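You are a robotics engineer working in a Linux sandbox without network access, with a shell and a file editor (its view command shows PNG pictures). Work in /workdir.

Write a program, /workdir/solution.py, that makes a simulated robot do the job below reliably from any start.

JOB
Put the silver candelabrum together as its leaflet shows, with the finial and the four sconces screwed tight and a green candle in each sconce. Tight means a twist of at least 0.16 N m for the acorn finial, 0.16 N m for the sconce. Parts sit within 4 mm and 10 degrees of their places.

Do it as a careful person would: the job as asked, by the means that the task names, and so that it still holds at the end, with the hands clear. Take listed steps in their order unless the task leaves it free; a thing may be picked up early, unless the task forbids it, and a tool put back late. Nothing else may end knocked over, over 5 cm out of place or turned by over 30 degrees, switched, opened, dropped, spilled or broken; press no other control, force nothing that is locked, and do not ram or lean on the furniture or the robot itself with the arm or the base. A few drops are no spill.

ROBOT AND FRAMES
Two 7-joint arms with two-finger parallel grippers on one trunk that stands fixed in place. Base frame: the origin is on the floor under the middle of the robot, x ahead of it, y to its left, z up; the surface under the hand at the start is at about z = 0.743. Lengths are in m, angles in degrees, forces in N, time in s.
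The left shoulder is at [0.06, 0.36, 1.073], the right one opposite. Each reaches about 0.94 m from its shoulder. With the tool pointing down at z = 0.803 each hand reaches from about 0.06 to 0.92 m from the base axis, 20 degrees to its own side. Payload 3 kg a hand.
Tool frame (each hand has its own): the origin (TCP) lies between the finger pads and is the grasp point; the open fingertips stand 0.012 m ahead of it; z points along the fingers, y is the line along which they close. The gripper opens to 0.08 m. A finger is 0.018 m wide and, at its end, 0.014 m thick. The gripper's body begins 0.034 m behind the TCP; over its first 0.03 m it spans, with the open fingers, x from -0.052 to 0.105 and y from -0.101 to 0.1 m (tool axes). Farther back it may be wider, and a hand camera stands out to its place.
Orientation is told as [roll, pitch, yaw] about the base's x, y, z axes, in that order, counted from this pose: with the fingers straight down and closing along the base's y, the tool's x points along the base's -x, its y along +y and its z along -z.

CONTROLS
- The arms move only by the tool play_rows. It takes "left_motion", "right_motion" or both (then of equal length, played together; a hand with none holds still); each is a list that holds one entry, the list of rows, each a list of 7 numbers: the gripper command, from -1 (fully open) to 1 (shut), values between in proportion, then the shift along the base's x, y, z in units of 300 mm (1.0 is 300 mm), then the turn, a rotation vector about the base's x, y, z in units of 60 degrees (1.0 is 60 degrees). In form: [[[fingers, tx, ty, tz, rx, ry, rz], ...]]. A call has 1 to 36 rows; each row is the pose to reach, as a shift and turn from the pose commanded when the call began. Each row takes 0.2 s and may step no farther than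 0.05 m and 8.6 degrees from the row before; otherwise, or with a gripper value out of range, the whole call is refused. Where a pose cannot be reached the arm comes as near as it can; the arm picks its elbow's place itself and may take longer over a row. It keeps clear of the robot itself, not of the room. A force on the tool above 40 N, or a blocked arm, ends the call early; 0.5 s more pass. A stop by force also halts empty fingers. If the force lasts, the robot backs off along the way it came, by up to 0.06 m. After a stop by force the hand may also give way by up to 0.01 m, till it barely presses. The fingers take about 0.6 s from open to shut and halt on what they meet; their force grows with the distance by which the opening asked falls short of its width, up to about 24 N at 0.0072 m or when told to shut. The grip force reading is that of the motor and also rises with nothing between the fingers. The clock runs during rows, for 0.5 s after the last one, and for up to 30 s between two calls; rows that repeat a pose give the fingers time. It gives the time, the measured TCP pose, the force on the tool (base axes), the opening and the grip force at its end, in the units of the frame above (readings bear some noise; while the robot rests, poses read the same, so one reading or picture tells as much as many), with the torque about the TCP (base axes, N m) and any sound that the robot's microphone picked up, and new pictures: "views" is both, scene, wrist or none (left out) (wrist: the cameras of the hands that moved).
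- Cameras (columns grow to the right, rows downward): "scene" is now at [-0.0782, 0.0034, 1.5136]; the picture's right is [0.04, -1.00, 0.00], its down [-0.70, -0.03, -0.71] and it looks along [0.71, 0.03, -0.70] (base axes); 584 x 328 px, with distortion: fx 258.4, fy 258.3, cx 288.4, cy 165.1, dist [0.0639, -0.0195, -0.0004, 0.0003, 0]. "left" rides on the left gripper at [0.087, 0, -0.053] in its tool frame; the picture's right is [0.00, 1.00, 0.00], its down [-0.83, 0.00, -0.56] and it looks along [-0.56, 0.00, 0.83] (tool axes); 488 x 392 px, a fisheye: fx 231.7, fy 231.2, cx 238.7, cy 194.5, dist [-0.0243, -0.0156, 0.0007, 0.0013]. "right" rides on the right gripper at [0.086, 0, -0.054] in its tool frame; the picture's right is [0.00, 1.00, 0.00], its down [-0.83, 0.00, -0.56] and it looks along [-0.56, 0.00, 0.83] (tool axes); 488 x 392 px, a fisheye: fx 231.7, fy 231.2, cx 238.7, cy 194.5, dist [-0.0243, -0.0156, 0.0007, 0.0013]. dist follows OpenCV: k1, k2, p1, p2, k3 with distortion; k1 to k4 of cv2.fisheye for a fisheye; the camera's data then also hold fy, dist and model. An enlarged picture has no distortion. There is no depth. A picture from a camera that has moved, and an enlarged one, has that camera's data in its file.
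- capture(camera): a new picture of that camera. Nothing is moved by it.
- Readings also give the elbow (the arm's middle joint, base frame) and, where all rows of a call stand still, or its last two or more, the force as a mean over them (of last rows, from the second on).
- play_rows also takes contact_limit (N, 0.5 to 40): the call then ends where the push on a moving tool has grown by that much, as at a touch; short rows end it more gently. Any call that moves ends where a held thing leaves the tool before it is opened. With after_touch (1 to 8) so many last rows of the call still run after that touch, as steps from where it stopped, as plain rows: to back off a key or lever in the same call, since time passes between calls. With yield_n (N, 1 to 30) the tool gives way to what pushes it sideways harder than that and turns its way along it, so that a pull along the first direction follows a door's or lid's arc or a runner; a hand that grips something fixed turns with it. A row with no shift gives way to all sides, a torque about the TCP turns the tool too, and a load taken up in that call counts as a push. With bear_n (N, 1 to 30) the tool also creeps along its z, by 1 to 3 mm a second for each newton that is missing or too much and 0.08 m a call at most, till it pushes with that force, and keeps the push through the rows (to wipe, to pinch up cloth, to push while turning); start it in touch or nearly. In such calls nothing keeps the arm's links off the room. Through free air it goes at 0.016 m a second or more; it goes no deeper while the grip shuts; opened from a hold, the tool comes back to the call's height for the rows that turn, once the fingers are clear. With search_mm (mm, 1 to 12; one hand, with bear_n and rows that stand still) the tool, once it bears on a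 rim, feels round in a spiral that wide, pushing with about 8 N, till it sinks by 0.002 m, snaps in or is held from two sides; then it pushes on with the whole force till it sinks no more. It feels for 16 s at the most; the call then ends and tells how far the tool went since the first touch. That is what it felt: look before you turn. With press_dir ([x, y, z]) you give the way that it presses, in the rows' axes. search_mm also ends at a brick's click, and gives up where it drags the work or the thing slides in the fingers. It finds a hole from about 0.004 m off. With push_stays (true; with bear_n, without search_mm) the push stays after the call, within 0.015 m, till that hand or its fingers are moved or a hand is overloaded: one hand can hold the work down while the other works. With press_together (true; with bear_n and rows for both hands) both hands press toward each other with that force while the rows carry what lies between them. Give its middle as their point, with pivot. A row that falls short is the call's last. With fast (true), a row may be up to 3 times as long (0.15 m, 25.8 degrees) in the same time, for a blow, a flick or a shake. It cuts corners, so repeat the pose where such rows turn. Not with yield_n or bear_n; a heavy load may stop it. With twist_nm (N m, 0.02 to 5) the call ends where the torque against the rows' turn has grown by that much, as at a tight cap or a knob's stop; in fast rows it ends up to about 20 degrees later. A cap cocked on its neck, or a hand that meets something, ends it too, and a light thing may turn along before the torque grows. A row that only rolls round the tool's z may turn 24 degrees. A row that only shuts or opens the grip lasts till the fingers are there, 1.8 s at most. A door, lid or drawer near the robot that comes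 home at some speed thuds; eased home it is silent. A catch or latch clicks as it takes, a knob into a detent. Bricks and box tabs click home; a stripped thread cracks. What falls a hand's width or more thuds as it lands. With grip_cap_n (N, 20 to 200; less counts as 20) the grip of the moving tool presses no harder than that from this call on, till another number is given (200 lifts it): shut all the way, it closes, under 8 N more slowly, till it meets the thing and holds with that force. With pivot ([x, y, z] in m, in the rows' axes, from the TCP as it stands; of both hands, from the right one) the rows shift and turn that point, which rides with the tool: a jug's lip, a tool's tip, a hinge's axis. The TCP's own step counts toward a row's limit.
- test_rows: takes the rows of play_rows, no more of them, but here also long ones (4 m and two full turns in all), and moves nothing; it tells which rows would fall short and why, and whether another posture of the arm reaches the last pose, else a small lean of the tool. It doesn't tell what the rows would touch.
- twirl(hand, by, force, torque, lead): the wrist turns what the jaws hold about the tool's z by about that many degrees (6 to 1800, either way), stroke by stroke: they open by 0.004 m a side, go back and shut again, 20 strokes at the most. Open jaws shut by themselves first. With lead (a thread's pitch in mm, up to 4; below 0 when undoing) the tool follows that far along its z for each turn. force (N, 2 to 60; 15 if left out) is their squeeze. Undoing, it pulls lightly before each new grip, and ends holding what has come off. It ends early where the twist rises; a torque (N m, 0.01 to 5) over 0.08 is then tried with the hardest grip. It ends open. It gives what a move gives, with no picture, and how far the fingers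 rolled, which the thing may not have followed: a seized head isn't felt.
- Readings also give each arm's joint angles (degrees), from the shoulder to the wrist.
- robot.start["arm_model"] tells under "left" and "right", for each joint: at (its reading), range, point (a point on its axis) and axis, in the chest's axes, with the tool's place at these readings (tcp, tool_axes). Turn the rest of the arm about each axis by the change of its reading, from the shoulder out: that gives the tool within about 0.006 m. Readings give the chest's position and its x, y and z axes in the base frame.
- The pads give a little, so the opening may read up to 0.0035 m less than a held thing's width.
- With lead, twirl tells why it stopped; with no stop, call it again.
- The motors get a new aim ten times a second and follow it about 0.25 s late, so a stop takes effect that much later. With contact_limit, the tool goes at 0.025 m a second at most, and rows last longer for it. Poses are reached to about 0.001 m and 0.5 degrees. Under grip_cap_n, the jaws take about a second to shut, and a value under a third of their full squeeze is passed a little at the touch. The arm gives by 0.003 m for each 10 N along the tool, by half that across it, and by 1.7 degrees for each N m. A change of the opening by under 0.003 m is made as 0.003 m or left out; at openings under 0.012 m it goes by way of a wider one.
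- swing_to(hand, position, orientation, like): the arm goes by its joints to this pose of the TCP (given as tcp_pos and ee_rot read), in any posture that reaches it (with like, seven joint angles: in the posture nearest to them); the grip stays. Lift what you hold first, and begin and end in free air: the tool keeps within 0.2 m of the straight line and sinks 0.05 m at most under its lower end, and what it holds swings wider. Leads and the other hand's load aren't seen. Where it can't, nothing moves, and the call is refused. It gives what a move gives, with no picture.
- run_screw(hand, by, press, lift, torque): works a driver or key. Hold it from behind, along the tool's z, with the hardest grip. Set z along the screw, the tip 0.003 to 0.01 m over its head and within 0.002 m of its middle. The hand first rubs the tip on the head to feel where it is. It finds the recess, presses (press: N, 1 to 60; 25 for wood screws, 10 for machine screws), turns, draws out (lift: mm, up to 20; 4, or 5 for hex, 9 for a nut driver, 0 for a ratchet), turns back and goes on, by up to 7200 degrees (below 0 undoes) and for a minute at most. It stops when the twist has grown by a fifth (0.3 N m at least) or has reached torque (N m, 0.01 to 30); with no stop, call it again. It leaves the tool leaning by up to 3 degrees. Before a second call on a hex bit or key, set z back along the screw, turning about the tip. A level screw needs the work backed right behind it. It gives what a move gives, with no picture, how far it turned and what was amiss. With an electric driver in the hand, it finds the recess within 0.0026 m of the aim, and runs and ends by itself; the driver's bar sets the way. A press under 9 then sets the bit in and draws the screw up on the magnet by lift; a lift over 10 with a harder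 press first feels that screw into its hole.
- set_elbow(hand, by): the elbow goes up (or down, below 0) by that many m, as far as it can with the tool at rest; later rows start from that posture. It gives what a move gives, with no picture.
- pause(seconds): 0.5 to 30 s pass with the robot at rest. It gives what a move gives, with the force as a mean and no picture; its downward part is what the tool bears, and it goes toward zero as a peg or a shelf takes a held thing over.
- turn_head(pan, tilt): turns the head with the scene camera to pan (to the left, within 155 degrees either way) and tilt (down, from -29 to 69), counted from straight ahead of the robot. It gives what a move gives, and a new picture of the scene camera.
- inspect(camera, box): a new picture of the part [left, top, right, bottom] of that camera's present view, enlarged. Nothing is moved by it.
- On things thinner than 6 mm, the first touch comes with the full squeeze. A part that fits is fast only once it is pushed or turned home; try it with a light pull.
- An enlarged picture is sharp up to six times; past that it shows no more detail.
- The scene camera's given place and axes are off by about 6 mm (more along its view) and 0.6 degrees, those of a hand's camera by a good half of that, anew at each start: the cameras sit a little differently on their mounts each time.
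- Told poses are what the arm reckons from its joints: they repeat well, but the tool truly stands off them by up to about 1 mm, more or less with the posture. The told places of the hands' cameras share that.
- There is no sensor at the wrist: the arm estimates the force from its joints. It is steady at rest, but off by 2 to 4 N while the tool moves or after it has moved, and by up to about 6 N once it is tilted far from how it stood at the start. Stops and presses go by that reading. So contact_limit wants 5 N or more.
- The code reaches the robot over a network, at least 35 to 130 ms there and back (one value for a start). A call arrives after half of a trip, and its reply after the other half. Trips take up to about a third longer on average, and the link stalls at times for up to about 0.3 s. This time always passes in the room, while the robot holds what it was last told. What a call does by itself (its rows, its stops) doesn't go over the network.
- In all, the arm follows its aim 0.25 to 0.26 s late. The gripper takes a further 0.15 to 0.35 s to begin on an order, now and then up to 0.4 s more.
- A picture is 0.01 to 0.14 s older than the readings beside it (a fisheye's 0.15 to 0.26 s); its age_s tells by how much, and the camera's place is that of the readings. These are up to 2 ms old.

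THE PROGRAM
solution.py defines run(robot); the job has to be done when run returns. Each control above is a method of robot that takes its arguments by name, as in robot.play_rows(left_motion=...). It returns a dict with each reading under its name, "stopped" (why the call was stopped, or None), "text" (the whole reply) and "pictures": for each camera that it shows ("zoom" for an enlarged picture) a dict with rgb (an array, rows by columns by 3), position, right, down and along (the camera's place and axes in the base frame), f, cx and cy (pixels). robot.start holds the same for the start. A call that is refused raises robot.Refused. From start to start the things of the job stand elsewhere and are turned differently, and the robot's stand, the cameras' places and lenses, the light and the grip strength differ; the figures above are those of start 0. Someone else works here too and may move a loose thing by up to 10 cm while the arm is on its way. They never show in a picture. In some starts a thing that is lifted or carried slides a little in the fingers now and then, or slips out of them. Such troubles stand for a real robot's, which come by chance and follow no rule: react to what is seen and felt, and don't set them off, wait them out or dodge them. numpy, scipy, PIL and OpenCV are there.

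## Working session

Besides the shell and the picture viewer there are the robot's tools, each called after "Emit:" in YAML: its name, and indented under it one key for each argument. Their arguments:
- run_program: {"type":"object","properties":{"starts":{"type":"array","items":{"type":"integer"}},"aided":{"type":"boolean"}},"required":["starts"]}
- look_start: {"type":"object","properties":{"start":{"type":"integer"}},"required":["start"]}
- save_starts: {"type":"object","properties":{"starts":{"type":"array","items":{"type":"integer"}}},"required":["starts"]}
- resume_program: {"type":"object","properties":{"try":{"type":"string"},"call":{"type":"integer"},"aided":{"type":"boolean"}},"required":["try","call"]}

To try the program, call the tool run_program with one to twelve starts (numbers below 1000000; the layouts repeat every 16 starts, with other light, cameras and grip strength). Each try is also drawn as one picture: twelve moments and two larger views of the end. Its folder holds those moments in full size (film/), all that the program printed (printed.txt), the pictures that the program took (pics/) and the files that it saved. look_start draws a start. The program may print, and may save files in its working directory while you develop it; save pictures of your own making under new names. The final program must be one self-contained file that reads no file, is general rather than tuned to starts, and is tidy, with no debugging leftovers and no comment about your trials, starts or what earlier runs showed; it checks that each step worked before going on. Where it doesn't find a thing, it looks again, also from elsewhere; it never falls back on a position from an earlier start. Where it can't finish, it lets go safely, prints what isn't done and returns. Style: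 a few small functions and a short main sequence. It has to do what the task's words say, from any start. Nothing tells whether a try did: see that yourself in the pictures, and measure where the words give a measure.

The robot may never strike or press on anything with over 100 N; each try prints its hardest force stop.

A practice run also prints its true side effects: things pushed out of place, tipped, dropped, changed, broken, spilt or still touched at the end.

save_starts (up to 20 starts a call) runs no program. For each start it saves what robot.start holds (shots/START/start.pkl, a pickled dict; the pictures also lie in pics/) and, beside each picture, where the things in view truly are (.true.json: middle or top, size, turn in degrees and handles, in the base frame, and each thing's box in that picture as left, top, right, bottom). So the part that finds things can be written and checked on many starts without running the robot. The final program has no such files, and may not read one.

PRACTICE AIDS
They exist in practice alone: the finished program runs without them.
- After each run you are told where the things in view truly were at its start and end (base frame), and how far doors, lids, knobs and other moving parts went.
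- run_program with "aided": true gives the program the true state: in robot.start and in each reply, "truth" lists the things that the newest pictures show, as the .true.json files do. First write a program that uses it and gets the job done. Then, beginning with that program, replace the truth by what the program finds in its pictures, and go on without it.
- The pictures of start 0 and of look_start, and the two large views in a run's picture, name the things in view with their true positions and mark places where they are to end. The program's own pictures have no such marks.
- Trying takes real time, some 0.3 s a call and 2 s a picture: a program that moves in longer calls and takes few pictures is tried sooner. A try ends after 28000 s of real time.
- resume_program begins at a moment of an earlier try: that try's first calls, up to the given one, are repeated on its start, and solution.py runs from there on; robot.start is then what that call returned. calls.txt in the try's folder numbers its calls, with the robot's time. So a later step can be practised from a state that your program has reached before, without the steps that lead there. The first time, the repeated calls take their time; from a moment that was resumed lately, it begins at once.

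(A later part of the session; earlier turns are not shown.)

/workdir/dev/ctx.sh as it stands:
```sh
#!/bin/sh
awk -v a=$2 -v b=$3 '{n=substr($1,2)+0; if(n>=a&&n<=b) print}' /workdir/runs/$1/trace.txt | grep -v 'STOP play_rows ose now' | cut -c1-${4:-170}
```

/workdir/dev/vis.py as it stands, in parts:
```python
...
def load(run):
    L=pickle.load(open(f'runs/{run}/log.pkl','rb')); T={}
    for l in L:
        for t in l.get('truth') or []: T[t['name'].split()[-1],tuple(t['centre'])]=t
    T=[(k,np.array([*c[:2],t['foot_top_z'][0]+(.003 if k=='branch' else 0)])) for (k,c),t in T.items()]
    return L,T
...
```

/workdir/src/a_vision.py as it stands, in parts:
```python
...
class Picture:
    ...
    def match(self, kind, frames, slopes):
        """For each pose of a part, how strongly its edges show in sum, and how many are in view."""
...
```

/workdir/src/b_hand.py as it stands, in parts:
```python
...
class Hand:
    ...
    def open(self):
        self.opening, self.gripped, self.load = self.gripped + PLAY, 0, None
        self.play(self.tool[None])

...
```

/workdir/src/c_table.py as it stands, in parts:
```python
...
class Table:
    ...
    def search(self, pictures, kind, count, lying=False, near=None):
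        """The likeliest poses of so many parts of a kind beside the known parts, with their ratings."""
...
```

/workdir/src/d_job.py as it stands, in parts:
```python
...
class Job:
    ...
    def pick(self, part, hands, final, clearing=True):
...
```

Emit:
run_program:
  starts: [108,111,118,3,8,10]
  aided: true

```text
start 108: the program ran to its end; ended at 1321 s after 550 calls; force stops 1, the hardest at 43 N; side effects: none; picture: runs/033_start108/film.png
truly, at the start (base frame, m): candelabrum foot middle [0.71, 0.021, 0.805], turned -86.0 degrees; baluster stem middle [0.611, 0.109, 0.769], turned -92.0 degrees; four-armed branch middle [0.835, 0.197, 0.757], turned -91.0 degrees; drip pan middle [0.59, -0.05, 0.739], turned -84.0 degrees; green candle middle [0.668, -0.223, 0.789], turned -95.0 degrees; drip pan middle [0.831, -0.015, 0.739], turned -65.0 degrees; green candle middle [0.727, -0.229, 0.789], turned -95.0 degrees; drip pan middle [0.712, -0.102, 0.739], turned -94.0 degrees; green candle middle [0.787, -0.234, 0.789], turned -95.0 degrees; drip pan middle [0.899, -0.112, 0.739], turned -95.0 degrees; green candle middle [0.847, -0.24, 0.789], turned -95.0 degrees; acorn finial middle [0.672, 0.16, 0.753], turned -57.0 degrees; sconce middle [0.567, -0.166, 0.753], turned -72.0 degrees; sconce middle [0.634, -0.154, 0.753], turned -75.0 degrees; sconce middle [0.701, -0.165, 0.753], turned -101.0 degrees; sconce middle [0.827, -0.155, 0.753], turned -114.0 degrees
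truly, at the end (base frame, m): candelabrum foot middle [0.614, -0.5, 0.805], turned -106.0 degrees; baluster stem middle [0.614, -0.5, 0.799], turned -129.0 degrees; four-armed branch middle [0.614, -0.5, 0.857], turned -106.0 degrees; drip pan middle [0.59, -0.05, 0.739], turned -84.0 degrees; green candle middle [0.683, -0.011, 0.784], turned -81.0 degrees; drip pan middle [0.831, -0.015, 0.739], turned -65.0 degrees; green candle middle [0.727, -0.229, 0.789], turned -95.0 degrees; drip pan middle [0.714, -0.101, 0.739], turned -94.0 degrees; green candle middle [0.787, -0.234, 0.789], turned -95.0 degrees; drip pan middle [0.899, -0.112, 0.739], turned -95.0 degrees; green candle middle [0.847, -0.24, 0.789], turned -95.0 degrees; acorn finial middle [0.662, -0.186, 0.747], turned 95.0 degrees; sconce middle [0.567, -0.166, 0.753], turned -72.0 degrees; sconce middle [0.582, 0.063, 0.753], turned -65.0 degrees; sconce middle [0.701, -0.165, 0.753], turned -101.0 degrees; sconce middle [0.827, -0.155, 0.753], turned -114.0 degrees
Setback: the foot has slipped
Setback: the foot has slipped
Setback: the branch has slipped
Setback: the finial has slipped
Setback: the hand met something over the finial
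Setback: the sconce has slipped
Setback: there is no way to grip the sconce
Setback: the hand met something over the finial
Setback: the hand met something over the finial
Setback: the hand met something over the finial
Setback: the hand met something over the finial
Setback: the hand met something over the finial
Setback: there is no way to grip the sconce
Setback: the hand met something over the finial
Setback: the hand met something over the finial
Not fitted: finial, pan, pan, pan, pan, sconce, sconce, sconce, sconce, candle, candle, candle, candle

start 111: the program ran to its end; ended at 605 s after 172 calls; force stops 0; side effects: none; picture: runs/033_start111/film.png
truly, at the start (base frame, m): candelabrum foot middle [0.761, 0.177, 0.814], turned -102.0 degrees; baluster stem middle [0.616, 0.161, 0.779], turned -63.0 degrees; four-armed branch middle [0.783, 0.367, 0.766], turned -66.0 degrees; drip pan middle [0.632, 0.065, 0.749], turned -67.0 degrees; green candle middle [0.631, -0.145, 0.799], turned -85.0 degrees; drip pan middle [0.71, 0.051, 0.749], turned -87.0 degrees; green candle middle [0.691, -0.14, 0.799], turned -85.0 degrees; drip pan middle [0.781, 0.023, 0.749], turned -90.0 degrees; green candle middle [0.75, -0.134, 0.799], turned -85.0 degrees; drip pan middle [0.858, -0.012, 0.749], turned -89.0 degrees; green candle middle [0.81, -0.129, 0.799], turned -85.0 degrees; acorn finial middle [0.534, 0.329, 0.763], turned -79.0 degrees; sconce middle [0.653, -0.047, 0.763], turned -75.0 degrees; sconce middle [0.7, -0.057, 0.763], turned -83.0 degrees; sconce middle [0.786, -0.046, 0.763], turned -105.0 degrees; sconce middle [0.876, -0.077, 0.763], turned -59.0 degrees
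truly, at the end (base frame, m): candelabrum foot middle [0.697, -0.398, 0.774], turned -96.0 degrees; baluster stem middle [0.616, 0.161, 0.779], turned -63.0 degrees; four-armed branch middle [0.783, 0.367, 0.766], turned -66.0 degrees; drip pan middle [0.632, 0.065, 0.749], turned -67.0 degrees; green candle middle [0.63, -0.075, 0.8], turned -114.0 degrees; drip pan middle [0.71, 0.051, 0.749], turned -87.0 degrees; green candle middle [0.69, -0.092, 0.799], turned -101.0 degrees; drip pan middle [0.781, 0.023, 0.749], turned -90.0 degrees; green candle middle [0.749, -0.103, 0.799], turned -102.0 degrees; drip pan middle [0.858, -0.012, 0.749], turned -89.0 degrees; green candle middle [0.808, -0.115, 0.799], turned -99.0 degrees; acorn finial middle [0.534, 0.329, 0.763], turned -79.0 degrees; sconce middle [0.653, -0.044, 0.763], turned -77.0 degrees; sconce middle [0.701, -0.054, 0.763], turned -83.0 degrees; sconce middle [0.786, -0.046, 0.763], turned -105.0 degrees; sconce middle [0.876, -0.077, 0.763], turned -59.0 degrees
Setback: the foot is not seen where it is expected
Setback: the foot has slipped
Setback: no foot is found
Setback: no foot is found
Setback: no foot is found
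Setback: no foot is found
Setback: no foot is found
Setback: no foot is found
Setback: no foot is found
Setback: no foot is found
Setback: no foot is found
Setback: no foot is found
Not fitted: stem, branch, finial, pan, pan, pan, pan, sconce, sconce, sconce, sconce, candle, candle, candle, candle

start 118: the program ran to its end; ended at 660 s after 212 calls; force stops 0; side effects: none; picture: runs/033_start118/film.png
truly, at the start (base frame, m): candelabrum foot middle [0.541, -0.497, 0.802], turned -123.0 degrees; baluster stem middle [0.633, -0.36, 0.767], turned -143.0 degrees; four-armed branch middle [0.751, -0.432, 0.754], turned -125.0 degrees; drip pan middle [0.385, -0.525, 0.737], turned -111.0 degrees; green candle middle [0.295, -0.618, 0.787], turned -141.0 degrees; drip pan middle [0.434, -0.578, 0.737], turned -137.0 degrees; green candle middle [0.332, -0.665, 0.787], turned -141.0 degrees; drip pan middle [0.485, -0.628, 0.737], turned -129.0 degrees; green candle middle [0.37, -0.712, 0.787], turned -141.0 degrees; drip pan middle [0.594, -0.64, 0.737], turned -122.0 degrees; green candle middle [0.407, -0.758, 0.787], turned -141.0 degrees; acorn finial middle [0.65, -0.265, 0.751], turned -129.0 degrees; sconce middle [0.331, -0.475, 0.751], turned -120.0 degrees; sconce middle [0.365, -0.603, 0.751], turned -130.0 degrees; sconce middle [0.454, -0.69, 0.751], turned -140.0 degrees; sconce middle [0.515, -0.787, 0.751], turned -127.0 degrees
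truly, at the end (base frame, m): candelabrum foot middle [0.446, -0.647, 0.81], turned -111.0 degrees; baluster stem middle [0.633, -0.36, 0.767], turned -143.0 degrees; four-armed branch middle [0.751, -0.432, 0.754], turned -125.0 degrees; drip pan middle [0.385, -0.525, 0.737], turned -111.0 degrees; green candle middle [0.295, -0.618, 0.787], turned -143.0 degrees; drip pan middle [0.442, -0.564, 0.737], turned -138.0 degrees; green candle middle [0.332, -0.665, 0.787], turned -142.0 degrees; drip pan middle [0.491, -0.638, 0.738], turned -127.0 degrees; green candle middle [0.368, -0.713, 0.787], turned -142.0 degrees; drip pan middle [0.594, -0.64, 0.737], turned -122.0 degrees; green candle middle [0.404, -0.761, 0.787], turned -146.0 degrees; acorn finial middle [0.65, -0.265, 0.751], turned -129.0 degrees; sconce middle [0.331, -0.475, 0.751], turned -120.0 degrees; sconce middle [0.365, -0.603, 0.751], turned -130.0 degrees; sconce middle [0.436, -0.861, 0.746], turned -131.0 degrees; sconce middle [0.515, -0.787, 0.751], turned -127.0 degrees
Setback: the foot has slipped
Setback: the hand met something over the foot
Setback: the hand met something over the foot
Setback: the hand met something over the foot
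Setback: the foot has slipped
Setback: no foot is found
Setback: no foot is found
Setback: no foot is found
Setback: no foot is found
Setback: no foot is found
Setback: no foot is found
Setback: no foot is found
Not fitted: stem, branch, finial, pan, pan, pan, pan, sconce, sconce, sconce, sconce, candle, candle, candle, candle

start 3: the program ran to its end; ended at 1287 s after 481 calls; force stops 0; side effects: none; picture: runs/033_start3/film.png
truly, at the start (base frame, m): candelabrum foot middle [0.764, 0.022, 0.815], turned -86.0 degrees; baluster stem middle [0.661, 0.17, 0.779], turned -93.0 degrees; four-armed branch middle [0.846, 0.205, 0.766], turned -85.0 degrees; drip pan middle [0.633, -0.084, 0.749], turned -96.0 degrees; green candle middle [0.638, -0.239, 0.799], turned -97.0 degrees; drip pan middle [0.705, -0.1, 0.749], turned -94.0 degrees; green candle middle [0.698, -0.247, 0.799], turned -97.0 degrees; drip pan middle [0.784, -0.097, 0.749], turned -122.0 degrees; green candle middle [0.757, -0.255, 0.799], turned -97.0 degrees; drip pan middle [0.877, -0.082, 0.749], turned -106.0 degrees; green candle middle [0.817, -0.263, 0.799], turned -97.0 degrees; acorn finial middle [0.678, 0.274, 0.763], turned -108.0 degrees; sconce middle [0.558, -0.115, 0.763], turned -73.0 degrees; sconce middle [0.66, -0.158, 0.763], turned -68.0 degrees; sconce middle [0.772, -0.178, 0.763], turned -89.0 degrees; sconce middle [0.875, -0.182, 0.763], turned -94.0 degrees
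truly, at the end (base frame, m): candelabrum foot middle [0.607, -0.537, 0.815], turned 179.0 degrees; baluster stem middle [0.608, -0.537, 0.809], turned -165.0 degrees; four-armed branch middle [0.608, -0.537, 0.866], turned -90.0 degrees; drip pan middle [0.631, -0.075, 0.749], turned -103.0 degrees; green candle middle [0.638, -0.239, 0.799], turned -97.0 degrees; drip pan middle [0.706, -0.104, 0.749], turned -97.0 degrees; green candle middle [0.698, -0.247, 0.799], turned -97.0 degrees; drip pan middle [0.784, -0.097, 0.749], turned -122.0 degrees; green candle middle [0.757, -0.255, 0.799], turned -97.0 degrees; drip pan middle [0.877, -0.082, 0.749], turned -106.0 degrees; green candle middle [0.817, -0.263, 0.799], turned -97.0 degrees; acorn finial middle [0.717, -0.109, 0.761], turned -117.0 degrees; sconce middle [0.558, -0.115, 0.763], turned -73.0 degrees; sconce middle [0.66, -0.158, 0.763], turned -68.0 degrees; sconce middle [0.772, -0.178, 0.763], turned -89.0 degrees; sconce middle [0.875, -0.182, 0.763], turned -94.0 degrees
Setback: the foot is not seen where it is expected
Setback: the foot has slipped
Setback: the hand met something over the foot
Setback: the hand met something over the foot
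Setback: no foot is found
Setback: no branch is found
Setback: the finial has slipped
Setback: no finial is found
Setback: no finial is found
Setback: there is no way to grip the finial
Setback: no finial is found
Setback: there is no way to grip the finial
Setback: there is no way to grip the finial
Setback: no finial is found
Setback: no finial is found
Setback: there is no way to grip the finial
Setback: no finial is found
Setback: there is no way to grip the finial
Not fitted: finial, pan, pan, pan, pan, sconce, sconce, sconce, sconce, candle, candle, candle, candle

start 8: the program ran to its end; ended at 1024 s after 369 calls; force stops 0; side effects: none; picture: runs/033_start8/film.png
truly, at the start (base frame, m): candelabrum foot middle [0.795, 0.034, 0.808], turned -123.0 degrees; baluster stem middle [0.693, 0.169, 0.773], turned -109.0 degrees; four-armed branch middle [0.828, 0.243, 0.76], turned -86.0 degrees; drip pan middle [0.638, -0.002, 0.743], turned -95.0 degrees; green candle middle [0.583, -0.227, 0.793], turned -102.0 degrees; drip pan middle [0.715, -0.098, 0.743], turned -89.0 degrees; green candle middle [0.642, -0.239, 0.793], turned -102.0 degrees; drip pan middle [0.792, -0.093, 0.743], turned -94.0 degrees; green candle middle [0.701, -0.252, 0.793], turned -102.0 degrees; drip pan middle [0.857, -0.097, 0.743], turned -95.0 degrees; green candle middle [0.759, -0.265, 0.793], turned -102.0 degrees; acorn finial middle [0.637, 0.193, 0.757], turned -126.0 degrees; sconce middle [0.643, -0.149, 0.757], turned -77.0 degrees; sconce middle [0.705, -0.169, 0.757], turned -82.0 degrees; sconce middle [0.776, -0.163, 0.757], turned -95.0 degrees; sconce middle [0.839, -0.159, 0.757], turned -64.0 degrees
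truly, at the end (base frame, m): candelabrum foot middle [0.614, -0.508, 0.808], turned -175.0 degrees; baluster stem middle [0.613, -0.508, 0.803], turned -175.0 degrees; four-armed branch middle [0.64, 0.103, 0.773], turned -91.0 degrees; drip pan middle [0.638, -0.002, 0.743], turned -95.0 degrees; green candle middle [0.583, -0.227, 0.793], turned -102.0 degrees; drip pan middle [0.715, -0.098, 0.743], turned -89.0 degrees; green candle middle [0.642, -0.239, 0.793], turned -102.0 degrees; drip pan middle [0.792, -0.093, 0.743], turned -94.0 degrees; green candle middle [0.701, -0.252, 0.793], turned -102.0 degrees; drip pan middle [0.857, -0.097, 0.743], turned -95.0 degrees; green candle middle [0.759, -0.265, 0.793], turned -102.0 degrees; acorn finial middle [0.589, 0.147, 0.75], turned -46.0 degrees; sconce middle [0.643, -0.149, 0.757], turned -77.0 degrees; sconce middle [0.705, -0.169, 0.757], turned -82.0 degrees; sconce middle [0.776, -0.163, 0.757], turned -95.0 degrees; sconce middle [0.839, -0.159, 0.757], turned -64.0 degrees
Setback: the foot has slipped
Setback: the foot has slipped
Setback: the foot is not seen where it is expected
Setback: the branch is not seen where it is expected
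Setback: no branch is found
Setback: no branch is found
Setback: no branch is found
Setback: no branch is found
Setback: no branch is found
Setback: no branch is found
Setback: no branch is found
Setback: no branch is found
Setback: no branch is found
Setback: no branch is found
Setback: no branch is found
Not fitted: branch, finial, pan, pan, pan, pan, sconce, sconce, sconce, sconce, candle, candle, candle, candle

start 10: the program ran to its end; ended at 1616 s after 798 calls; force stops 1, the hardest at 47 N; side effects: none; picture: runs/033_start10/film.png
truly, at the start (base frame, m): candelabrum foot middle [0.727, 0.016, 0.812], turned -78.0 degrees; baluster stem middle [0.642, 0.19, 0.777], turned -80.0 degrees; four-armed branch middle [0.846, 0.21, 0.764], turned -88.0 degrees; drip pan middle [0.556, -0.075, 0.747], turned -84.0 degrees; green candle middle [0.554, -0.288, 0.797], turned -74.0 degrees; drip pan middle [0.68, -0.098, 0.747], turned -98.0 degrees; green candle middle [0.611, -0.271, 0.797], turned -74.0 degrees; drip pan middle [0.775, -0.105, 0.747], turned -95.0 degrees; green candle middle [0.669, -0.254, 0.797], turned -74.0 degrees; drip pan middle [0.861, -0.052, 0.747], turned -97.0 degrees; green candle middle [0.727, -0.237, 0.797], turned -74.0 degrees; acorn finial middle [0.579, 0.237, 0.761], turned -90.0 degrees; sconce middle [0.552, -0.146, 0.761], turned -66.0 degrees; sconce middle [0.63, -0.16, 0.761], turned -97.0 degrees; sconce middle [0.715, -0.167, 0.761], turned -95.0 degrees; sconce middle [0.795, -0.168, 0.761], turned -119.0 degrees
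truly, at the end (base frame, m): candelabrum foot middle [0.597, -0.655, 0.812], turned -107.0 degrees; baluster stem middle [0.597, -0.655, 0.807], turned -144.0 degrees; four-armed branch middle [0.597, -0.655, 0.864], turned 163.0 degrees; drip pan middle [0.671, -0.616, 0.883], turned 146.0 degrees; green candle middle [0.557, -0.581, 0.946], turned -101.0 degrees; drip pan middle [0.637, -0.729, 0.883], turned 90.0 degrees; green candle middle [0.523, -0.695, 0.946], turned -117.0 degrees; drip pan middle [0.523, -0.694, 0.883], turned 142.0 degrees; green candle middle [0.637, -0.73, 0.946], turned 63.0 degrees; drip pan middle [0.558, -0.581, 0.883], turned -100.0 degrees; green candle middle [0.672, -0.615, 0.946], turned -101.0 degrees; acorn finial middle [0.597, -0.655, 0.891], turned 173.0 degrees; sconce middle [0.672, -0.615, 0.899], turned -120.0 degrees; sconce middle [0.637, -0.73, 0.899], turned -92.0 degrees; sconce middle [0.557, -0.58, 0.899], turned -53.0 degrees; sconce middle [0.522, -0.695, 0.899], turned -172.0 degrees
Setback: the foot has slipped
Setback: the foot has slipped
Setback: the pan has slipped
Setback: the pan has slipped
The candelabrum is complete.
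```

```bash
cd /workdir && for r in runs/033*; do echo == $r; grep -E 'INJECT|slipped' $r/trace.txt | cut -c1-100; done; dev/ctx.sh 033_start8 100 200 | grep -v SURVEY
```

```text
== runs/033_start10
[39 90s] INJECT foot [ 0.679 -0.37   0.833]
[40 92s] MISHAP the foot has slipped
[63 159s] INJECT foot [ 0.628 -0.482  0.77 ]
[67 163s] MISHAP the foot has slipped
[304 646s] INJECT pan [ 0.682 -0.318  0.88 ]
[305 648s] MISHAP the pan has slipped
[431 903s] INJECT pan [ 0.683 -0.405  0.87 ]
[432 904s] MISHAP the pan has slipped
== runs/033_start108
[42 96s] INJECT foot [ 0.64  -0.356  0.804]
[43 97s] MISHAP the foot has slipped
[66 162s] INJECT foot [ 0.62  -0.464  0.765]
[70 166s] MISHAP the foot has slipped
[152 341s] MISHAP the branch has slipped
[255 558s] INJECT finial [ 0.693 -0.126  0.828]
[256 559s] MISHAP the finial has slipped
[328 723s] MISHAP the sconce has slipped
== runs/033_start111
[58 148s] INJECT foot [ 0.695 -0.153  0.887]
[59 149s] MISHAP the foot has slipped
== runs/033_start118
[43 91s] MISHAP the foot has slipped
[124 332s] INJECT foot [ 0.442 -0.627  0.849]
[125 333s] MISHAP the foot has slipped
== runs/033_start3
[77 180s] INJECT foot [ 0.668 -0.065  0.813]
[78 181s] MISHAP the foot has slipped
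[313 744s] INJECT finial [ 0.686 -0.099  0.814]
[314 746s] MISHAP the finial has slipped
== runs/033_start8
[40 93s] INJECT foot [ 0.664 -0.351  0.856]
[41 94s] MISHAP the foot has slipped
[65 159s] INJECT foot [ 0.622 -0.472  0.769]
[66 160s] MISHAP the foot has slipped
[100 235s] ODD finial [0.637, 0.193] z 18 tilt 0 missed #28
[100 235s] PHANTOM Lfinial [ 0.923 -0.417]
[102 270s]   #29 foot 0.56 d [-0.1  0.6  0. ] 0.0 err [-0.  -0.   1.1] tilt 0
[102 270s] PICK right foot [ 0.592 -0.567  0.852] y-1 t0
[108 282s] SPOT [ 0.613 -0.508  0.739]
[120 299s]   #30 foot 0.61 d [ 1.  -0.8  0. ] 0.0 err [-0.4 -0.8  1.1] tilt 0
[125 308s]   #31 stem 0.86 d [-0.3  0.8  2.8] 0.0 err [-0.3  0.4  3.4] tilt 0
[125 308s] PICK left stem [0.693 0.169 0.783] y2 t0
[131 320s] SPOT [0.627 0.119 0.739]
[146 348s]   #32 stem 0.80 d [-0.8 -1.   0. ] 0.0 err [-0.1 -0.8  0.6] tilt 0
[146 348s] PICK right stem [0.626 0.118 0.783] y0 t0
[157 372s]   #33 rod 0.65 d [-0.3 -0.2  0. ] 1.9 err [-0.8 -0.9  1.1] tilt 0
[164 393s]   STOP play_rows stopped in row 22 (right hand): the force on the tool changed by as much as was asked; the commanded pose now lies on the row's line, as far a
[164 393s]   SHORT right [ 0.613 -0.509  0.812] [ 0.1 -0.5  4.5] [0.  0.2 0.1] [-12.4, 45.3, -3.9, 87.5, 3.8, 82.4, 0.2]
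[165 395s] INSERT stem [-23.8   7.2  12.5] [-1.1, -0.6, 0.7] w 36.0
[172 404s]   #34 stem 0.71 d [-1.1 -0.5  0. ] 0.0 err [-0.8 -1.4  0.7] tilt 0
[172 404s] SEATED stem True 0.71
[178 417s]   #35 branch 0.78 d [-0.3  1.1  2.5] 0.4 err [-0.2  0.1  3.2] tilt 0
[178 417s] PICK left branch [0.828 0.242 0.767] y13 t0
[184 428s] SPOT [0.641 0.103 0.739]
[191 441s]   STOP play_rows stopped in row 10 (left hand): the force on the tool changed by as much as was asked; the commanded pose now lies on the row's line, as far al
[191 441s]   SHORT left [0.64  0.103 0.767] [ 0.2 -0.8 12.7] [-0.1  0.  -0. ] [22.5, 40.1, 1.5, 106.4, -2.2, 33.7, 23.9]
[200 460s]   #36 branch 0.28 d [ 8.8 -1.4  0. ] 14.3 err [  9.5  -1.  -12.4] tilt 15
```

```bash
cd /workdir && for r in runs/02[3-9]* runs/03[0-3]*; do n=$(grep -c PICK $r/trace.txt); s=$(awk '/INJECT/{inj=1} /PICK/{k++; inj=0} /slipped/{if(!inj) printf "%d:%s@%s ", k,$5,$2}' $r/trace.txt); echo "${r#runs/} $n $s $(tail -1 $r/printed.txt | cut -c1-22)"; done | sort -t t -k3 -n | awk '{print}' | cut -c1-150
```

```text
025_start0 9 2:stem@115s] 3:stem@177s] 6:stem@352s] 7:stem@412s]  Not fitted: stem, bran
026_start0 9  TypeError: _() got an 
028_start0 25  The candelabrum is com
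023_start1 0  128 0.37 0.13 0.15 rel
025_start2 9 2:stem@128s] 3:stem@195s] 4:stem@264s] 5:stem@333s] 8:stem@526s]  Not fitted: stem, bran
026_start2 23 23:candle@1404s]  TypeError: _() got an 
028_start2 27 22:sconce@1392s]  The candelabrum is com
024_start3 0  ['fingers rolled: 60.0
025_start3 11 3:stem@176s] 7:stem@396s] 10:stem@579s] 11:stem@639s]  Not fitted: stem, bran
026_start3 21  The candelabrum is com
027_start3 0  -47 rel 0.07 w 29.5 [(
031_start3 26  
032_start3 12  Not fitted: stem, bran
033_start3 11  Not fitted: finial, pa
025_start4 9 2:stem@119s] 3:stem@179s] 5:stem@311s] 6:stem@372s] 7:stem@435s] 8:stem@504s] 9:stem@565s]  Not fitted: stem, bran
028_start4 21  The candelabrum is com
025_start5 35 1:foot@72s] 3:stem@173s] 14:sconce@766s]  Not fitted: candle, ca
028_start5 24 1:foot@78s]  The candelabrum is com
025_start6 2 2:stem@143s]  Not fitted: stem, bran
026_start6 4 4:finial@270s]  TypeError: _() got an 
028_start6 22 3:branch@210s] 8:finial@670s]  The candelabrum is com
028_start7 19 5:finial@306s]  The candelabrum is com
028_start8 21  The candelabrum is com
031_start8 27  Setback: the fingers m
033_start8 6  Not fitted: branch, fi
028_start9 23  The candelabrum is com
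028_start10 19  The candelabrum is com
033_start10 23  The candelabrum is com
028_start11 20  The candelabrum is com
029_start12 9  Setback: the foot is n
029_start13 10  
029_start14 12  
029_start15 7  
029_start19 7 4:sconce@245s]  
029_start24 8  
030_start108 7 6:finial@318s]  Not fitted: finial, pa
031_start108 30 2:finial@129s] 14:finial@601s] 15:finial@667s] 19:sconce@836s]  Setback: the sconce ha
032_start108 12  Not fitted: stem, bran
033_start108 20 5:branch@341s] 12:sconce@723s]  Not fitted: finial, pa
030_start109 15 3:stem@166s] 11:pan@714s]  Not fitted: sconce, sc
030_start110 7  Not fitted: finial, pa
030_start111 37 1:foot@94s] 7:finial@384s] 9:finial@504s] 12:finial@664s] 25:pan@1542s]  The candelabrum is com
032_start111 7  Not fitted: stem, bran
033_start111 1  Not fitted: stem, bran
030_start113 6 5:finial@336s]  Not fitted: finial, pa
030_start114 8  Not fitted: finial, pa
030_start115 10 6:finial@318s] 7:finial@381s] 8:finial@444s]  Not fitted: finial, pa
031_start115 28 2:finial@128s] 3:finial@200s] 25:sconce@1007s]  Setback: the sconce ha
030_start118 2 2:stem@141s]  Not fitted: stem, bran
032_start118 6  Not fitted: stem, bran
033_start118 5 1:foot@91s]  Not fitted: stem, bran
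```

```bash
cd /workdir && cat dev/e11.py; for r in 031_start108 031_start115; do echo == $r; grep -vE 'SURVEY|SPOT|ODD|PHANTOM|STOP|SHORT|\] +#[0-9]+ [a-z ]+ 0\.' runs/$r/trace.txt | grep -E -A2 'finial' | cut -c1-110 | head -50; done
```

```text
def _run(robot):
    job=Job(robot); job.survey(); T=job.table; dice=np.random.default_rng(1)
    job.attempt(job.place_foot)
    def cycle(kind):
        T.whim=1.0
        h=job.fetch(kind); w=h.width; say('CYCLE',kind,round(w,1)); p=h.load; t=h.tool
        for dz in (15,-10,15,-10): h.move(raised(t,dz),5)
        h.settle(p.frame@inv(h.hold)); say('KEPT',kind,round(w,1),round(h.width,1),round(h.above(p.frame@inv(h.hold)),1)); h.open(p); h.move(raised(h.tool,HOVER),20)
    for i in range(12):
        for kind in ('finial','sconce'): job.attempt(cycle,kind)
== 031_start108
[50 118s] PICK left finial [0.674 0.16  0.749] y18 t0
[56 129s] MISHAP the finial has slipped
[80 192s] PICK left finial [0.674 0.16  0.75 ] y11 t10
[100 232s] PICK right finial [0.683 0.034 0.749] y83 t0
[106 243s] CYCLE finial 25.0
[112 255s] KEPT finial 25.0 25.0 -0.0
[120 269s] PICK right sconce [ 0.566 -0.166  0.763] y-21 t0
[126 280s] CYCLE sconce 28.8
--
[140 306s] PICK right finial [0.683 0.034 0.749] y60 t0
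[146 317s] CYCLE finial 25.3
[152 329s] KEPT finial 25.3 25.3 0.0
[160 342s] PICK right sconce [ 0.566 -0.166  0.763] y-6 t0
[166 353s] CYCLE sconce 30.1
--
[180 377s] PICK right finial [0.683 0.033 0.749] y-45 t0
[186 388s] CYCLE finial 25.3
[192 400s] KEPT finial 25.3 25.3 -0.0
[200 412s] PICK right sconce [ 0.566 -0.166  0.763] y-21 t0
[206 424s] CYCLE sconce 28.8
--
[220 448s] PICK right finial [0.683 0.033 0.749] y-29 t0
[226 460s] CYCLE finial 24.3
[232 471s] KEPT finial 24.3 24.3 0.1
[240 484s] PICK right sconce [ 0.567 -0.166  0.763] y-36 t0
[246 496s] CYCLE sconce 30.1
--
[259 519s] PICK right finial [0.682 0.032 0.749] y-37 t0
[265 530s] CYCLE finial 25.0
[271 542s] KEPT finial 25.0 25.0 0.2
[278 553s] PICK right sconce [ 0.567 -0.167  0.763] y2 t0
[284 565s] CYCLE sconce 30.1
--
[297 588s] PICK right finial [0.682 0.032 0.749] y-37 t0
[303 600s] CYCLE finial 24.3
[304 601s] MISHAP the finial has slipped
[320 655s] PICK right finial [0.681 0.031 0.749] y-32 t0
[326 667s] MISHAP the finial has slipped
[342 721s] PICK right finial [0.686 0.034 0.749] y-25 t0
[348 732s] CYCLE finial 25.0
[354 744s] KEPT finial 25.0 25.0 0.1
[361 755s] PICK right sconce [ 0.567 -0.168  0.763] y-13 t0
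[367 766s] CYCLE sconce 29.8
--
[380 790s] PICK right finial [0.687 0.033 0.749] y-40 t0
[386 801s] CYCLE finial 25.0
[392 813s] KEPT finial 25.0 25.0 0.0
[399 824s] PICK right sconce [ 0.568 -0.168  0.763] y-36 t0
[405 836s] MISHAP the sconce has slipped
--
== 031_start115
[53 117s] PICK left finial [0.678 0.273 0.755] y53 t0
[59 128s] MISHAP the finial has slipped
[79 185s] PICK left finial [0.679 0.273 0.755] y-44 t0
[87 200s]   HEARD thud
[87 200s] MISHAP the finial has slipped
[103 255s] PICK right finial [0.626 0.075 0.755] y-15 t0
[109 266s] CYCLE finial 25.4
[115 278s] KEPT finial 25.4 25.4 -0.1
[122 289s] PICK right sconce [ 0.558 -0.116  0.77 ] y19 t0
[128 301s] CYCLE sconce 30.0
--
[141 325s] PICK right finial [0.625 0.075 0.755] y-0 t0
[147 336s] CYCLE finial 24.3
[153 348s] KEPT finial 24.3 24.3 0.1
[160 360s] PICK right sconce [ 0.558 -0.116  0.77 ] y-49 t0
[166 372s] CYCLE sconce 30.0
--
[179 396s] PICK right finial [0.625 0.075 0.755] y-8 t0
[185 407s] CYCLE finial 25.1
[191 419s] KEPT finial 25.1 25.1 0.3
[198 430s] PICK right sconce [ 0.558 -0.117  0.77 ] y19 t0
[204 442s] CYCLE sconce 29.7
--
[217 466s] PICK right finial [0.625 0.075 0.755] y-0 t0
[223 478s] CYCLE finial 24.3
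[229 490s] KEPT finial 24.3 24.3 0.1
[236 501s] PICK right sconce [ 0.558 -0.117  0.77 ] y-19 t0
[242 513s] CYCLE sconce 29.4
--
[255 537s] PICK right finial [0.625 0.075 0.755] y15 t0
[261 548s] CYCLE finial 25.4
[267 560s] KEPT finial 25.4 25.4 -0.1
[274 572s] PICK right sconce [ 0.558 -0.117  0.77 ] y-4 t0
[280 584s] CYCLE sconce 30.2
--
[293 608s] PICK right finial [0.625 0.075 0.755] y45 t0
[299 619s] CYCLE finial 25.1
[305 631s] KEPT finial 25.1 25.1 0.0
[312 643s] PICK right sconce [ 0.558 -0.118  0.77 ] y-3 t0
[318 655s] CYCLE sconce 30.2
--
[331 679s] PICK right finial [0.625 0.075 0.755] y22 t0
[337 690s] CYCLE finial 25.4
[343 702s] KEPT finial 25.4 25.4 0.7
[350 713s] PICK right sconce [ 0.558 -0.118  0.77 ] y19 t0
[356 724s] CYCLE sconce 29.7
--
[369 748s] PICK right finial [0.626 0.075 0.755] y7 t0
[375 760s] CYCLE finial 24.8
[381 772s] KEPT finial 24.8 24.8 0.2
```

```bash
cd /workdir && for r in runs/02[5-9]* runs/03[0-3]*; do s=$(awk '/INJECT/{inj=1} /PICK/{inj=0; if($5=="finial") {printf " %s%s",toupper(substr($4,1,1)),$NF; n=substr($1,2)}} /finial has slipped/{if(!inj) printf "!%d",substr($1,2)-n}' $r/trace.txt); [ -n "$s" ] && echo "${r#runs/} $s"; done; sed -n '/^5[4-9] /p;/^8[0-7] /p' runs/031_start115/joints.txt | cut -c1-130; dev/ctx.sh 031_start115 50 103 | grep -v SURVEY
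```

```text
025_start5  Lt0 Rt0
026_start0  Lt0 Rt0
026_start2  Lt0 Rt0
026_start3  Lt0 Rt0
026_start6  Rt0!7
028_start0  Lt0 Rt0
028_start10  Rt0
028_start11  Lt0 Rt0
028_start2  Lt0 Rt0
028_start4  Lt0 Rt0
028_start5  Lt0 Rt0
028_start6  Rt0!8 Rt0
028_start7  Lt0!8 Rt0
028_start8  Lt0 Rt0
028_start9  Rt0
029_start12  Lt0 Rt26
029_start13  Rt0 Rt0 Rt26
029_start14  Lt0 Rt0 Rt26
029_start15  Lt0 Lt0 Rt26
029_start19  Lt0
029_start24  Lt0 Rt0 Rt26
030_start108  Lt0 Rt0!6 Rt0
030_start109  Rt0
030_start110  Lt0 Rt0
030_start111  Lt0 Rt0!7 Rt0 Rt26!11 Rt0 Rt26 Rt0!8 Rt0 Rt26 Rt26 Rt26 Rt0
030_start113  Rt0!8 Rt0
030_start114  Lt0 Lt0 Rt0
030_start115  Lt0!7 Lt0!7 Lt0!8 Lt0 Rt0
031_start108  Lt0!6 Lt10 Rt0 Rt0 Rt0 Rt0 Rt0 Rt0!7 Rt0!6 Rt0 Rt0 Rt0 Rt0 Rt0 Rt0 Rt0
031_start115  Lt0!6 Lt0!8 Rt0 Rt0 Rt0 Rt0 Rt0 Rt0 Rt0 Rt0 Rt0 Rt0 Rt0 Rt0
031_start3  Lt0 Rt0 Rt0 Rt0 Rt0 Rt0 Rt0 Rt0 Rt0 Rt0 Rt0 Rt0 Rt0
031_start8  Rt28 Rt0 Rt0 Rt0 Rt0 Rt0 Rt0 Rt0 Rt0 Rt0 Rt0 Rt0 Rt0
033_start10  Rt0
033_start108  Lt0 Rt0 Rt0 Rt0 Rt0 Rt0 Rt12 Rt0 Rt0 Rt0
033_start3  Lt0 Rt0
54 play_ l [0.678 0.273 0.84 ] [ 0  0 45] [  6  32   2 111  -2  38  54] [1.1, 0.2, -0.3] 0.041
55 play_ l [0.679 0.273 0.761] [ 0  0 45] [  6  41   2 108  -2  31  54] [0.7, 0.7, 0.6] 0.041
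56 play_ l [0.679 0.273 0.761] [ 0  0 45] [  6  41   2 108  -2  31  55] [0.8, 0.8, -0.1] 0.041
57 play_ l [0.678 0.273 0.756] [ 0  0 45] [  6  42   2 108  -2  30  55] [0.9, 1.3, 0.5] 0.041
58 play_ l [0.678 0.273 0.755] [ 0  0 45] [  6  42   2 108  -2  30  55] [1.1, 1.0, 0.4] 0.0251
59 play_ l [0.681 0.274 0.791] [ 0  0 45] [  6  38   2 109  -2  33  54] [-1.1, 1.5, 4.0] 0.0
80 play_ l [0.68  0.273 0.84 ] [  0   0 -52] [  9  32  -1 110   0  38 -44] [0.5, 0.3, -0.3] 0.0413
81 play_ l [0.679 0.272 0.761] [  0   0 -53] [  8  41   0 108   0  30 -45] [-0.6, 0.2, 0.2] 0.0413
82 play_ l [0.679 0.273 0.761] [  0   0 -53] [  8  41   0 108   0  31 -45] [-0.3, -0.2, 0.0] 0.0413
83 play_ l [0.679 0.272 0.755] [  0   0 -53] [  8  42   0 108   0  31 -44] [0.0, -0.1, 0.3] 0.0413
84 play_ l [0.679 0.272 0.755] [  0   0 -53] [  8  42   0 108   0  30 -44] [0.5, 0.0, -0.7] 0.0251
85 play_ l [0.679 0.272 0.78 ] [  0   0 -53] [  8  39   0 109   0  32 -44] [-0.4, 0.3, -2.5] 0.0251
86 play_ l [0.679 0.272 0.867] [  0   0 -53] [  8  29   0 111  -1  41 -44] [0.8, -0.2, -2.7] 0.0251
87 play_ l [0.62  0.059 0.866] [  0   0 -74] [ 21  30   8 108  -7  42 -42] [1.6, 0.1, -0.9] 0.0
[53 117s]   #15 finial 0.61 d [3.8 4.6 0.3] 0.0 err [4.2 3.7 0.9] tilt 0
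[53 117s] PICK left finial [0.678 0.273 0.755] y53 t0
[59 128s]   STOP play_rows stopped in row 6 (left hand): the force on the tool passed its limit at 75 N (the readings are from after the stop); the commanded pose is now 
[59 128s] MISHAP the finial has slipped
[79 185s]   #20 finial 0.70 d [ 2.6 -4.6  1.6] 0.0 err [ 3.  -4.8  2.2] tilt 0
[79 185s] PICK left finial [0.679 0.273 0.755] y-44 t0
[85 196s] SPOT [0.62  0.059 0.742]
[87 200s]   STOP play_rows ng left the tool; the commanded pose is now the measured one [1.6, 0.1, -0.9] [0.5, -0.3, 0.1]
[87 200s]   HEARD thud
[87 200s] MISHAP the finial has slipped
[103 255s]   #25 finial 0.68 d [ 0.1 -0.5  0. ] 0.0 err [ 0.7 -0.6  0.6] tilt 0
[103 255s] PICK right finial [0.626 0.075 0.755] y-15 t0
```

```bash
cd /workdir && cat > dev/slips.py <<'E'
import glob,re,pickle,numpy as np,sys
for r in sorted(sum([glob.glob(f'runs/{a}') for a in sys.argv[1:]],[])):
    try: P=[l for l in pickle.load(open(r+'/log.pkl','rb')) if l['name']=='play']
    except: continue
    inj=0; out=None
    for l in open(r+'/trace.txt'):
        m=re.match(r'\[(\d+) (\d+)s\]',l)
        if 'INJECT' in l: inj=1
        if 'PICK' in l:
            inj=0; n0=int(m[1]); w=l.split(); pick=np.array(re.search(r'\] PICK.*\[(.*)\]',l)[1].split(),float)
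            if out and w[4]==out[1]: print(out[0],'->',pick[:2],f'moved {np.linalg.norm(pick[:2]-out[2][:2])*1e3:.0f}',w[-1]); out=None
        if 'has slipped' in l and not inj and P:
            n=int(m[1]); Q=[p for p in P if n0<p['n']<=n]; g=Q[-1]['got'][:3,3]
            if out: print(out[0],'-> ?')
            out=(f"{r[5:]} {l.split()[4]} across {np.linalg.norm((g-pick)[:2])*1e3:.0f} up {(g-pick)[2]*1e3:.0f} at {g[:2].round(2)}",l.split()[4],g)
    if out: print(out[0],'-> ?')
E
python3 dev/slips.py '02[6-9]*' '03*'
```

```text
026_start2 candle across 1 up 102 at [0.63 0.12] -> ?
026_start6 finial across 0 up 167 at [ 0.65 -0.26] -> ?
028_start2 sconce across 0 up 113 at [ 0.58 -0.1 ] -> [ 0.584 -0.096] moved 0 t0
028_start5 foot across 1 up 31 at [0.78 0.1 ] -> [0.781 0.103] moved 2 t20
028_start6 branch across 1 up 156 at [ 0.75 -0.43] -> [ 0.755 -0.428] moved 6 t0
028_start6 finial across 100 up 172 at [ 0.58 -0.34] -> [ 0.606 -0.311] moved 36 t0
028_start7 finial across 102 up 36 at [0.65 0.08] -> [0.688 0.107] moved 51 t0
029_start19 sconce across 1 up 104 at [ 0.56 -0.12] -> ?
030_start108 finial across 3 up 37 at [0.61 0.15] -> [0.612 0.145] moved 2 t0
030_start109 stem across 0 up 112 at [0.6  0.09] -> [0.695 0.061] moved 100 t26
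030_start109 pan across 1 up 137 at [ 0.76 -0.1 ] -> [ 0.765 -0.101] moved 2 t0
030_start111 foot across 604 up 70 at [ 0.68 -0.42] -> [ 0.683 -0.421] moved 0 t0
030_start111 finial across 1 up 95 at [0.56 0.18] -> [0.585 0.16 ] moved 31 t0
030_start111 finial across 204 up 49 at [ 0.58 -0.02] -> [0.617 0.001] moved 42 t0
030_start111 finial across 496 up 176 at [ 0.71 -0.32] -> [ 0.709 -0.257] moved 59 t0
030_start111 pan across 86 up 175 at [0.62 0.06] -> [0.619 0.087] moved 28 t0
030_start113 finial across 188 up 129 at [0.57 0.09] -> [0.565 0.245] moved 153 t0
030_start115 finial across 0 up 37 at [0.68 0.27] -> [0.673 0.263] moved 12 t0
030_start115 finial across 0 up 37 at [0.67 0.26] -> [0.672 0.257] moved 6 t0
030_start115 finial across 106 up 36 at [0.64 0.16] -> [0.657 0.22 ] moved 66 t0
030_start118 stem across 626 up 159 at [ 0.21 -0.82] -> ?
031_start108 finial across 0 up 25 at [0.67 0.16] -> [0.674 0.16 ] moved 0 t10
031_start108 finial across 0 up 38 at [0.68 0.03] -> [0.681 0.031] moved 1 t0
031_start108 finial across 4 up 37 at [0.68 0.03] -> [0.686 0.034] moved 2 t0
031_start108 sconce across 1 up 25 at [ 0.57 -0.17] -> [ 0.565 -0.16 ] moved 9 t0
031_start115 finial across 3 up 36 at [0.68 0.27] -> [0.679 0.273] moved 2 t0
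031_start115 finial across 222 up 111 at [0.62 0.06] -> [0.626 0.075] moved 17 t0
031_start115 sconce across 1 up 25 at [ 0.56 -0.12] -> [ 0.557 -0.119] moved 1 t0
033_start108 branch across 0 up 83 at [0.84 0.2 ] -> [0.838 0.207] moved 10 t0
033_start108 sconce across 1 up 56 at [ 0.63 -0.15] -> [ 0.634 -0.154] moved 1 t0
033_start118 foot across 135 up 74 at [ 0.47 -0.62] -> [ 0.501 -0.587] moved 39 t0
```

```bash
cd /workdir && sed -n '/def travel/,/def give_way/p' runs/031_start8/solution.py; sed -n '/def set_down/,/def set_aside/p' runs/031_start8/solution.py; dev/ctx.sh 033_start108 256 420 150 | grep -vE 'SURVEY|SPOT'
```

```text
    def travel(self, hand, target):
        """Takes a hand up, across at a safe height, and down to a pose."""
        offset = target @ inv(hand.tool)
        if norm((target - hand.tool)[:2, 3]) < 8 * MM and norm(turn_of(offset)) < 8 and target[2, 3] < hand.tcp[2]:
            return hand.lower(target)
        for level in self.table.level + np.arange(50 if hand.load else 170, 420, 15) * MM:
            ends = [raised(end, max(level - end[2, 3], 0) / MM) for end in (hand.tool, target)]
            if self.clearance(hand, hand.path(*ends, 20)) > (28 if hand.load else 18):
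                break
        for end in ends:
            if not np.allclose(end, hand.tool, atol=MM):
                hand.move(end, 25 if hand.load else 40)
                require(not hand.stopped, f'the {hand.side} hand was stopped on its way')
            if not hand.load:
                hand.unwind()
        return ends[1][2, 3] < target[2, 3] + MM or hand.lower(target)

    def give_way(self, hand):
    def set_down(self, hand, frame):
        part = hand.load
        self.travel(hand, raised(frame, 24) @ inv(hand.hold))
        hand.settle(frame @ inv(hand.hold))
        hand.open(part)
        part.frame = frame
        hand.move(raised(hand.tool, HOVER), 20)

    def set_aside(self, hand, shun=None, for_work=False):
[256 559s] MISHAP the finial has slipped
[269 575s] ODD finial [0.662, -0.187] z 12 tilt 90 lying #45
[271 604s]   #46 finial 0.15 d [ 1.5 -4.   2. ] 0.0 err [ -45.8 -317.   145.1] tilt 90
[273 607s]   #47 finial 0.12 d [-1.5  4.  -0.5] 0.0 err [ -48.9 -309.1  142.6] tilt 90
[273 607s] SEATED finial False 0.15 0.12
[277 612s]   #48 candle 0.71 d [-1.8 -0.1  0. ] 0.0 err [-1.6 -0.1  1.1] tilt 0
[277 612s] PICK right candle [ 0.666 -0.223  0.816] y2 t0
[297 646s]   #49 lying finial 0.68 d [-2.2  2.   0. ] 4.6 err [-0.9  1.3  0.7] tilt 90
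[297 646s] PICK right finial [ 0.667 -0.185  0.749] y-6 t0
[301 657s]   STOP play_rows stopped in row 30 (right hand): the force on the tool changed by as much as was asked; the commanded pose now lies on the 
[301 657s]   SHORT right [ 0.667 -0.185  0.755] [ 0.4 -0.1 17.7] [ 0.1 -0.  -0.3] [4.3, 41.5, 11.9, 106.7, -14.5, 33.3, 14.6]
[301 657s] MISHAP the hand met something over the finial
[313 672s] ODD finial [0.662, -0.187] z 12 tilt 90 lying #53
[315 699s]   #54 finial 0.12 d [4.  4.  0.5] 0.0 err [ -43.4 -308.6  143.5] tilt 90
[317 702s]   #55 finial 0.11 d [-2.   2.9  1.2] 0.0 err [ -49.4 -309.7  144.2] tilt 90
[317 702s] SEATED finial False 0.12 0.11
[321 710s]   #56 sconce 0.79 d [-0.4  0.7  0. ] 0.0 err [-0.2  0.1  1.1] tilt 0
[321 710s] PICK right sconce [ 0.634 -0.154  0.763] y-65 t0
[328 723s]   STOP play_rows ng left the tool; the commanded pose is now the measured one [-0.3, -0.1, 2.3] [0.6, 1.2, -1.2]
[328 723s] MISHAP the sconce has slipped
[341 740s] ODD finial [0.662, -0.187] z 12 tilt 90 missed #60
[341 740s] PHANTOM Lfinial [ 0.679 -0.18 ]
[343 768s]   #61 finial 0.11 d [-1.2 -2.4 -0.6] 0.0 err [ -48.4 -315.   142.5] tilt 90
[345 771s]   #62 finial 0.12 d [-1.8  3.5  0. ] 0.0 err [ -49.  -309.1  143.1] tilt 90
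[345 771s] SEATED finial False 0.11 0.12
[345 771s] MISHAP there is no way to grip the sconce
[355 783s] ODD finial [0.662, -0.187] z 12 tilt 90 lying #66
[357 814s]   #67 finial 0.11 d [-1.6 -2.2  1. ] 0.0 err [ -48.9 -315.   144.1] tilt 90
[359 817s]   #68 finial 0.10 d [-1.4  4.  -1.2] 0.0 err [ -48.7 -308.8  141.9] tilt 90
[359 817s] SEATED finial False 0.11 0.10
[363 823s]   #69 lying finial 0.68 d [-1.3  2.   0. ] 7.7 err [-0.5  1.3  0.7] tilt 90
[363 823s] PICK right finial [ 0.667 -0.185  0.749] y-5 t0
[367 834s]   STOP play_rows stopped in row 30 (right hand): the force on the tool changed by as much as was asked; the commanded pose now lies on the 
[367 834s]   SHORT right [ 0.667 -0.185  0.755] [ 0.5 -0.6 17.7] [0. 0. 0.] [9.9, 40.8, 6.1, 106.9, -7.5, 32.6, 9.9]
[367 834s] MISHAP the hand met something over the finial
[379 849s] ODD finial [0.662, -0.186] z 12 tilt 90 lying #73
[381 879s]   #74 finial 0.16 d [4.  4.  1.1] 0.0 err [ -43.4 -309.2  144.1] tilt 90
[383 882s]   #75 finial 0.11 d [-1.9  2.8  0.7] 0.0 err [ -49.3 -310.4  143.8] tilt 90
[383 882s] SEATED finial False 0.16 0.11
[387 890s]   #76 sconce 0.79 d [-0.4  0.5  0. ] 0.0 err [-0.8  0.3  1.1] tilt 0
[387 890s] PICK right sconce [ 0.634 -0.154  0.763] y-65 t0
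[407 926s]   #77 lying finial 0.68 d [-0.8 -3.9  0. ] 5.6 err [-0.5  0.7  0.7] tilt 90
[407 926s] PICK right finial [ 0.667 -0.184  0.749] y-6 t0
[411 937s]   STOP play_rows stopped in row 29 (right hand): the force on the tool changed by as much as was asked; the commanded pose now lies on the 
[411 937s]   SHORT right [ 0.667 -0.184  0.755] [ 0.4  0.3 17.7] [-0.   0.1  0.1] [7.4, 41.2, 8.8, 106.6, -10.6, 33.2, 12.8]
[411 937s] MISHAP the hand met something over the finial
```

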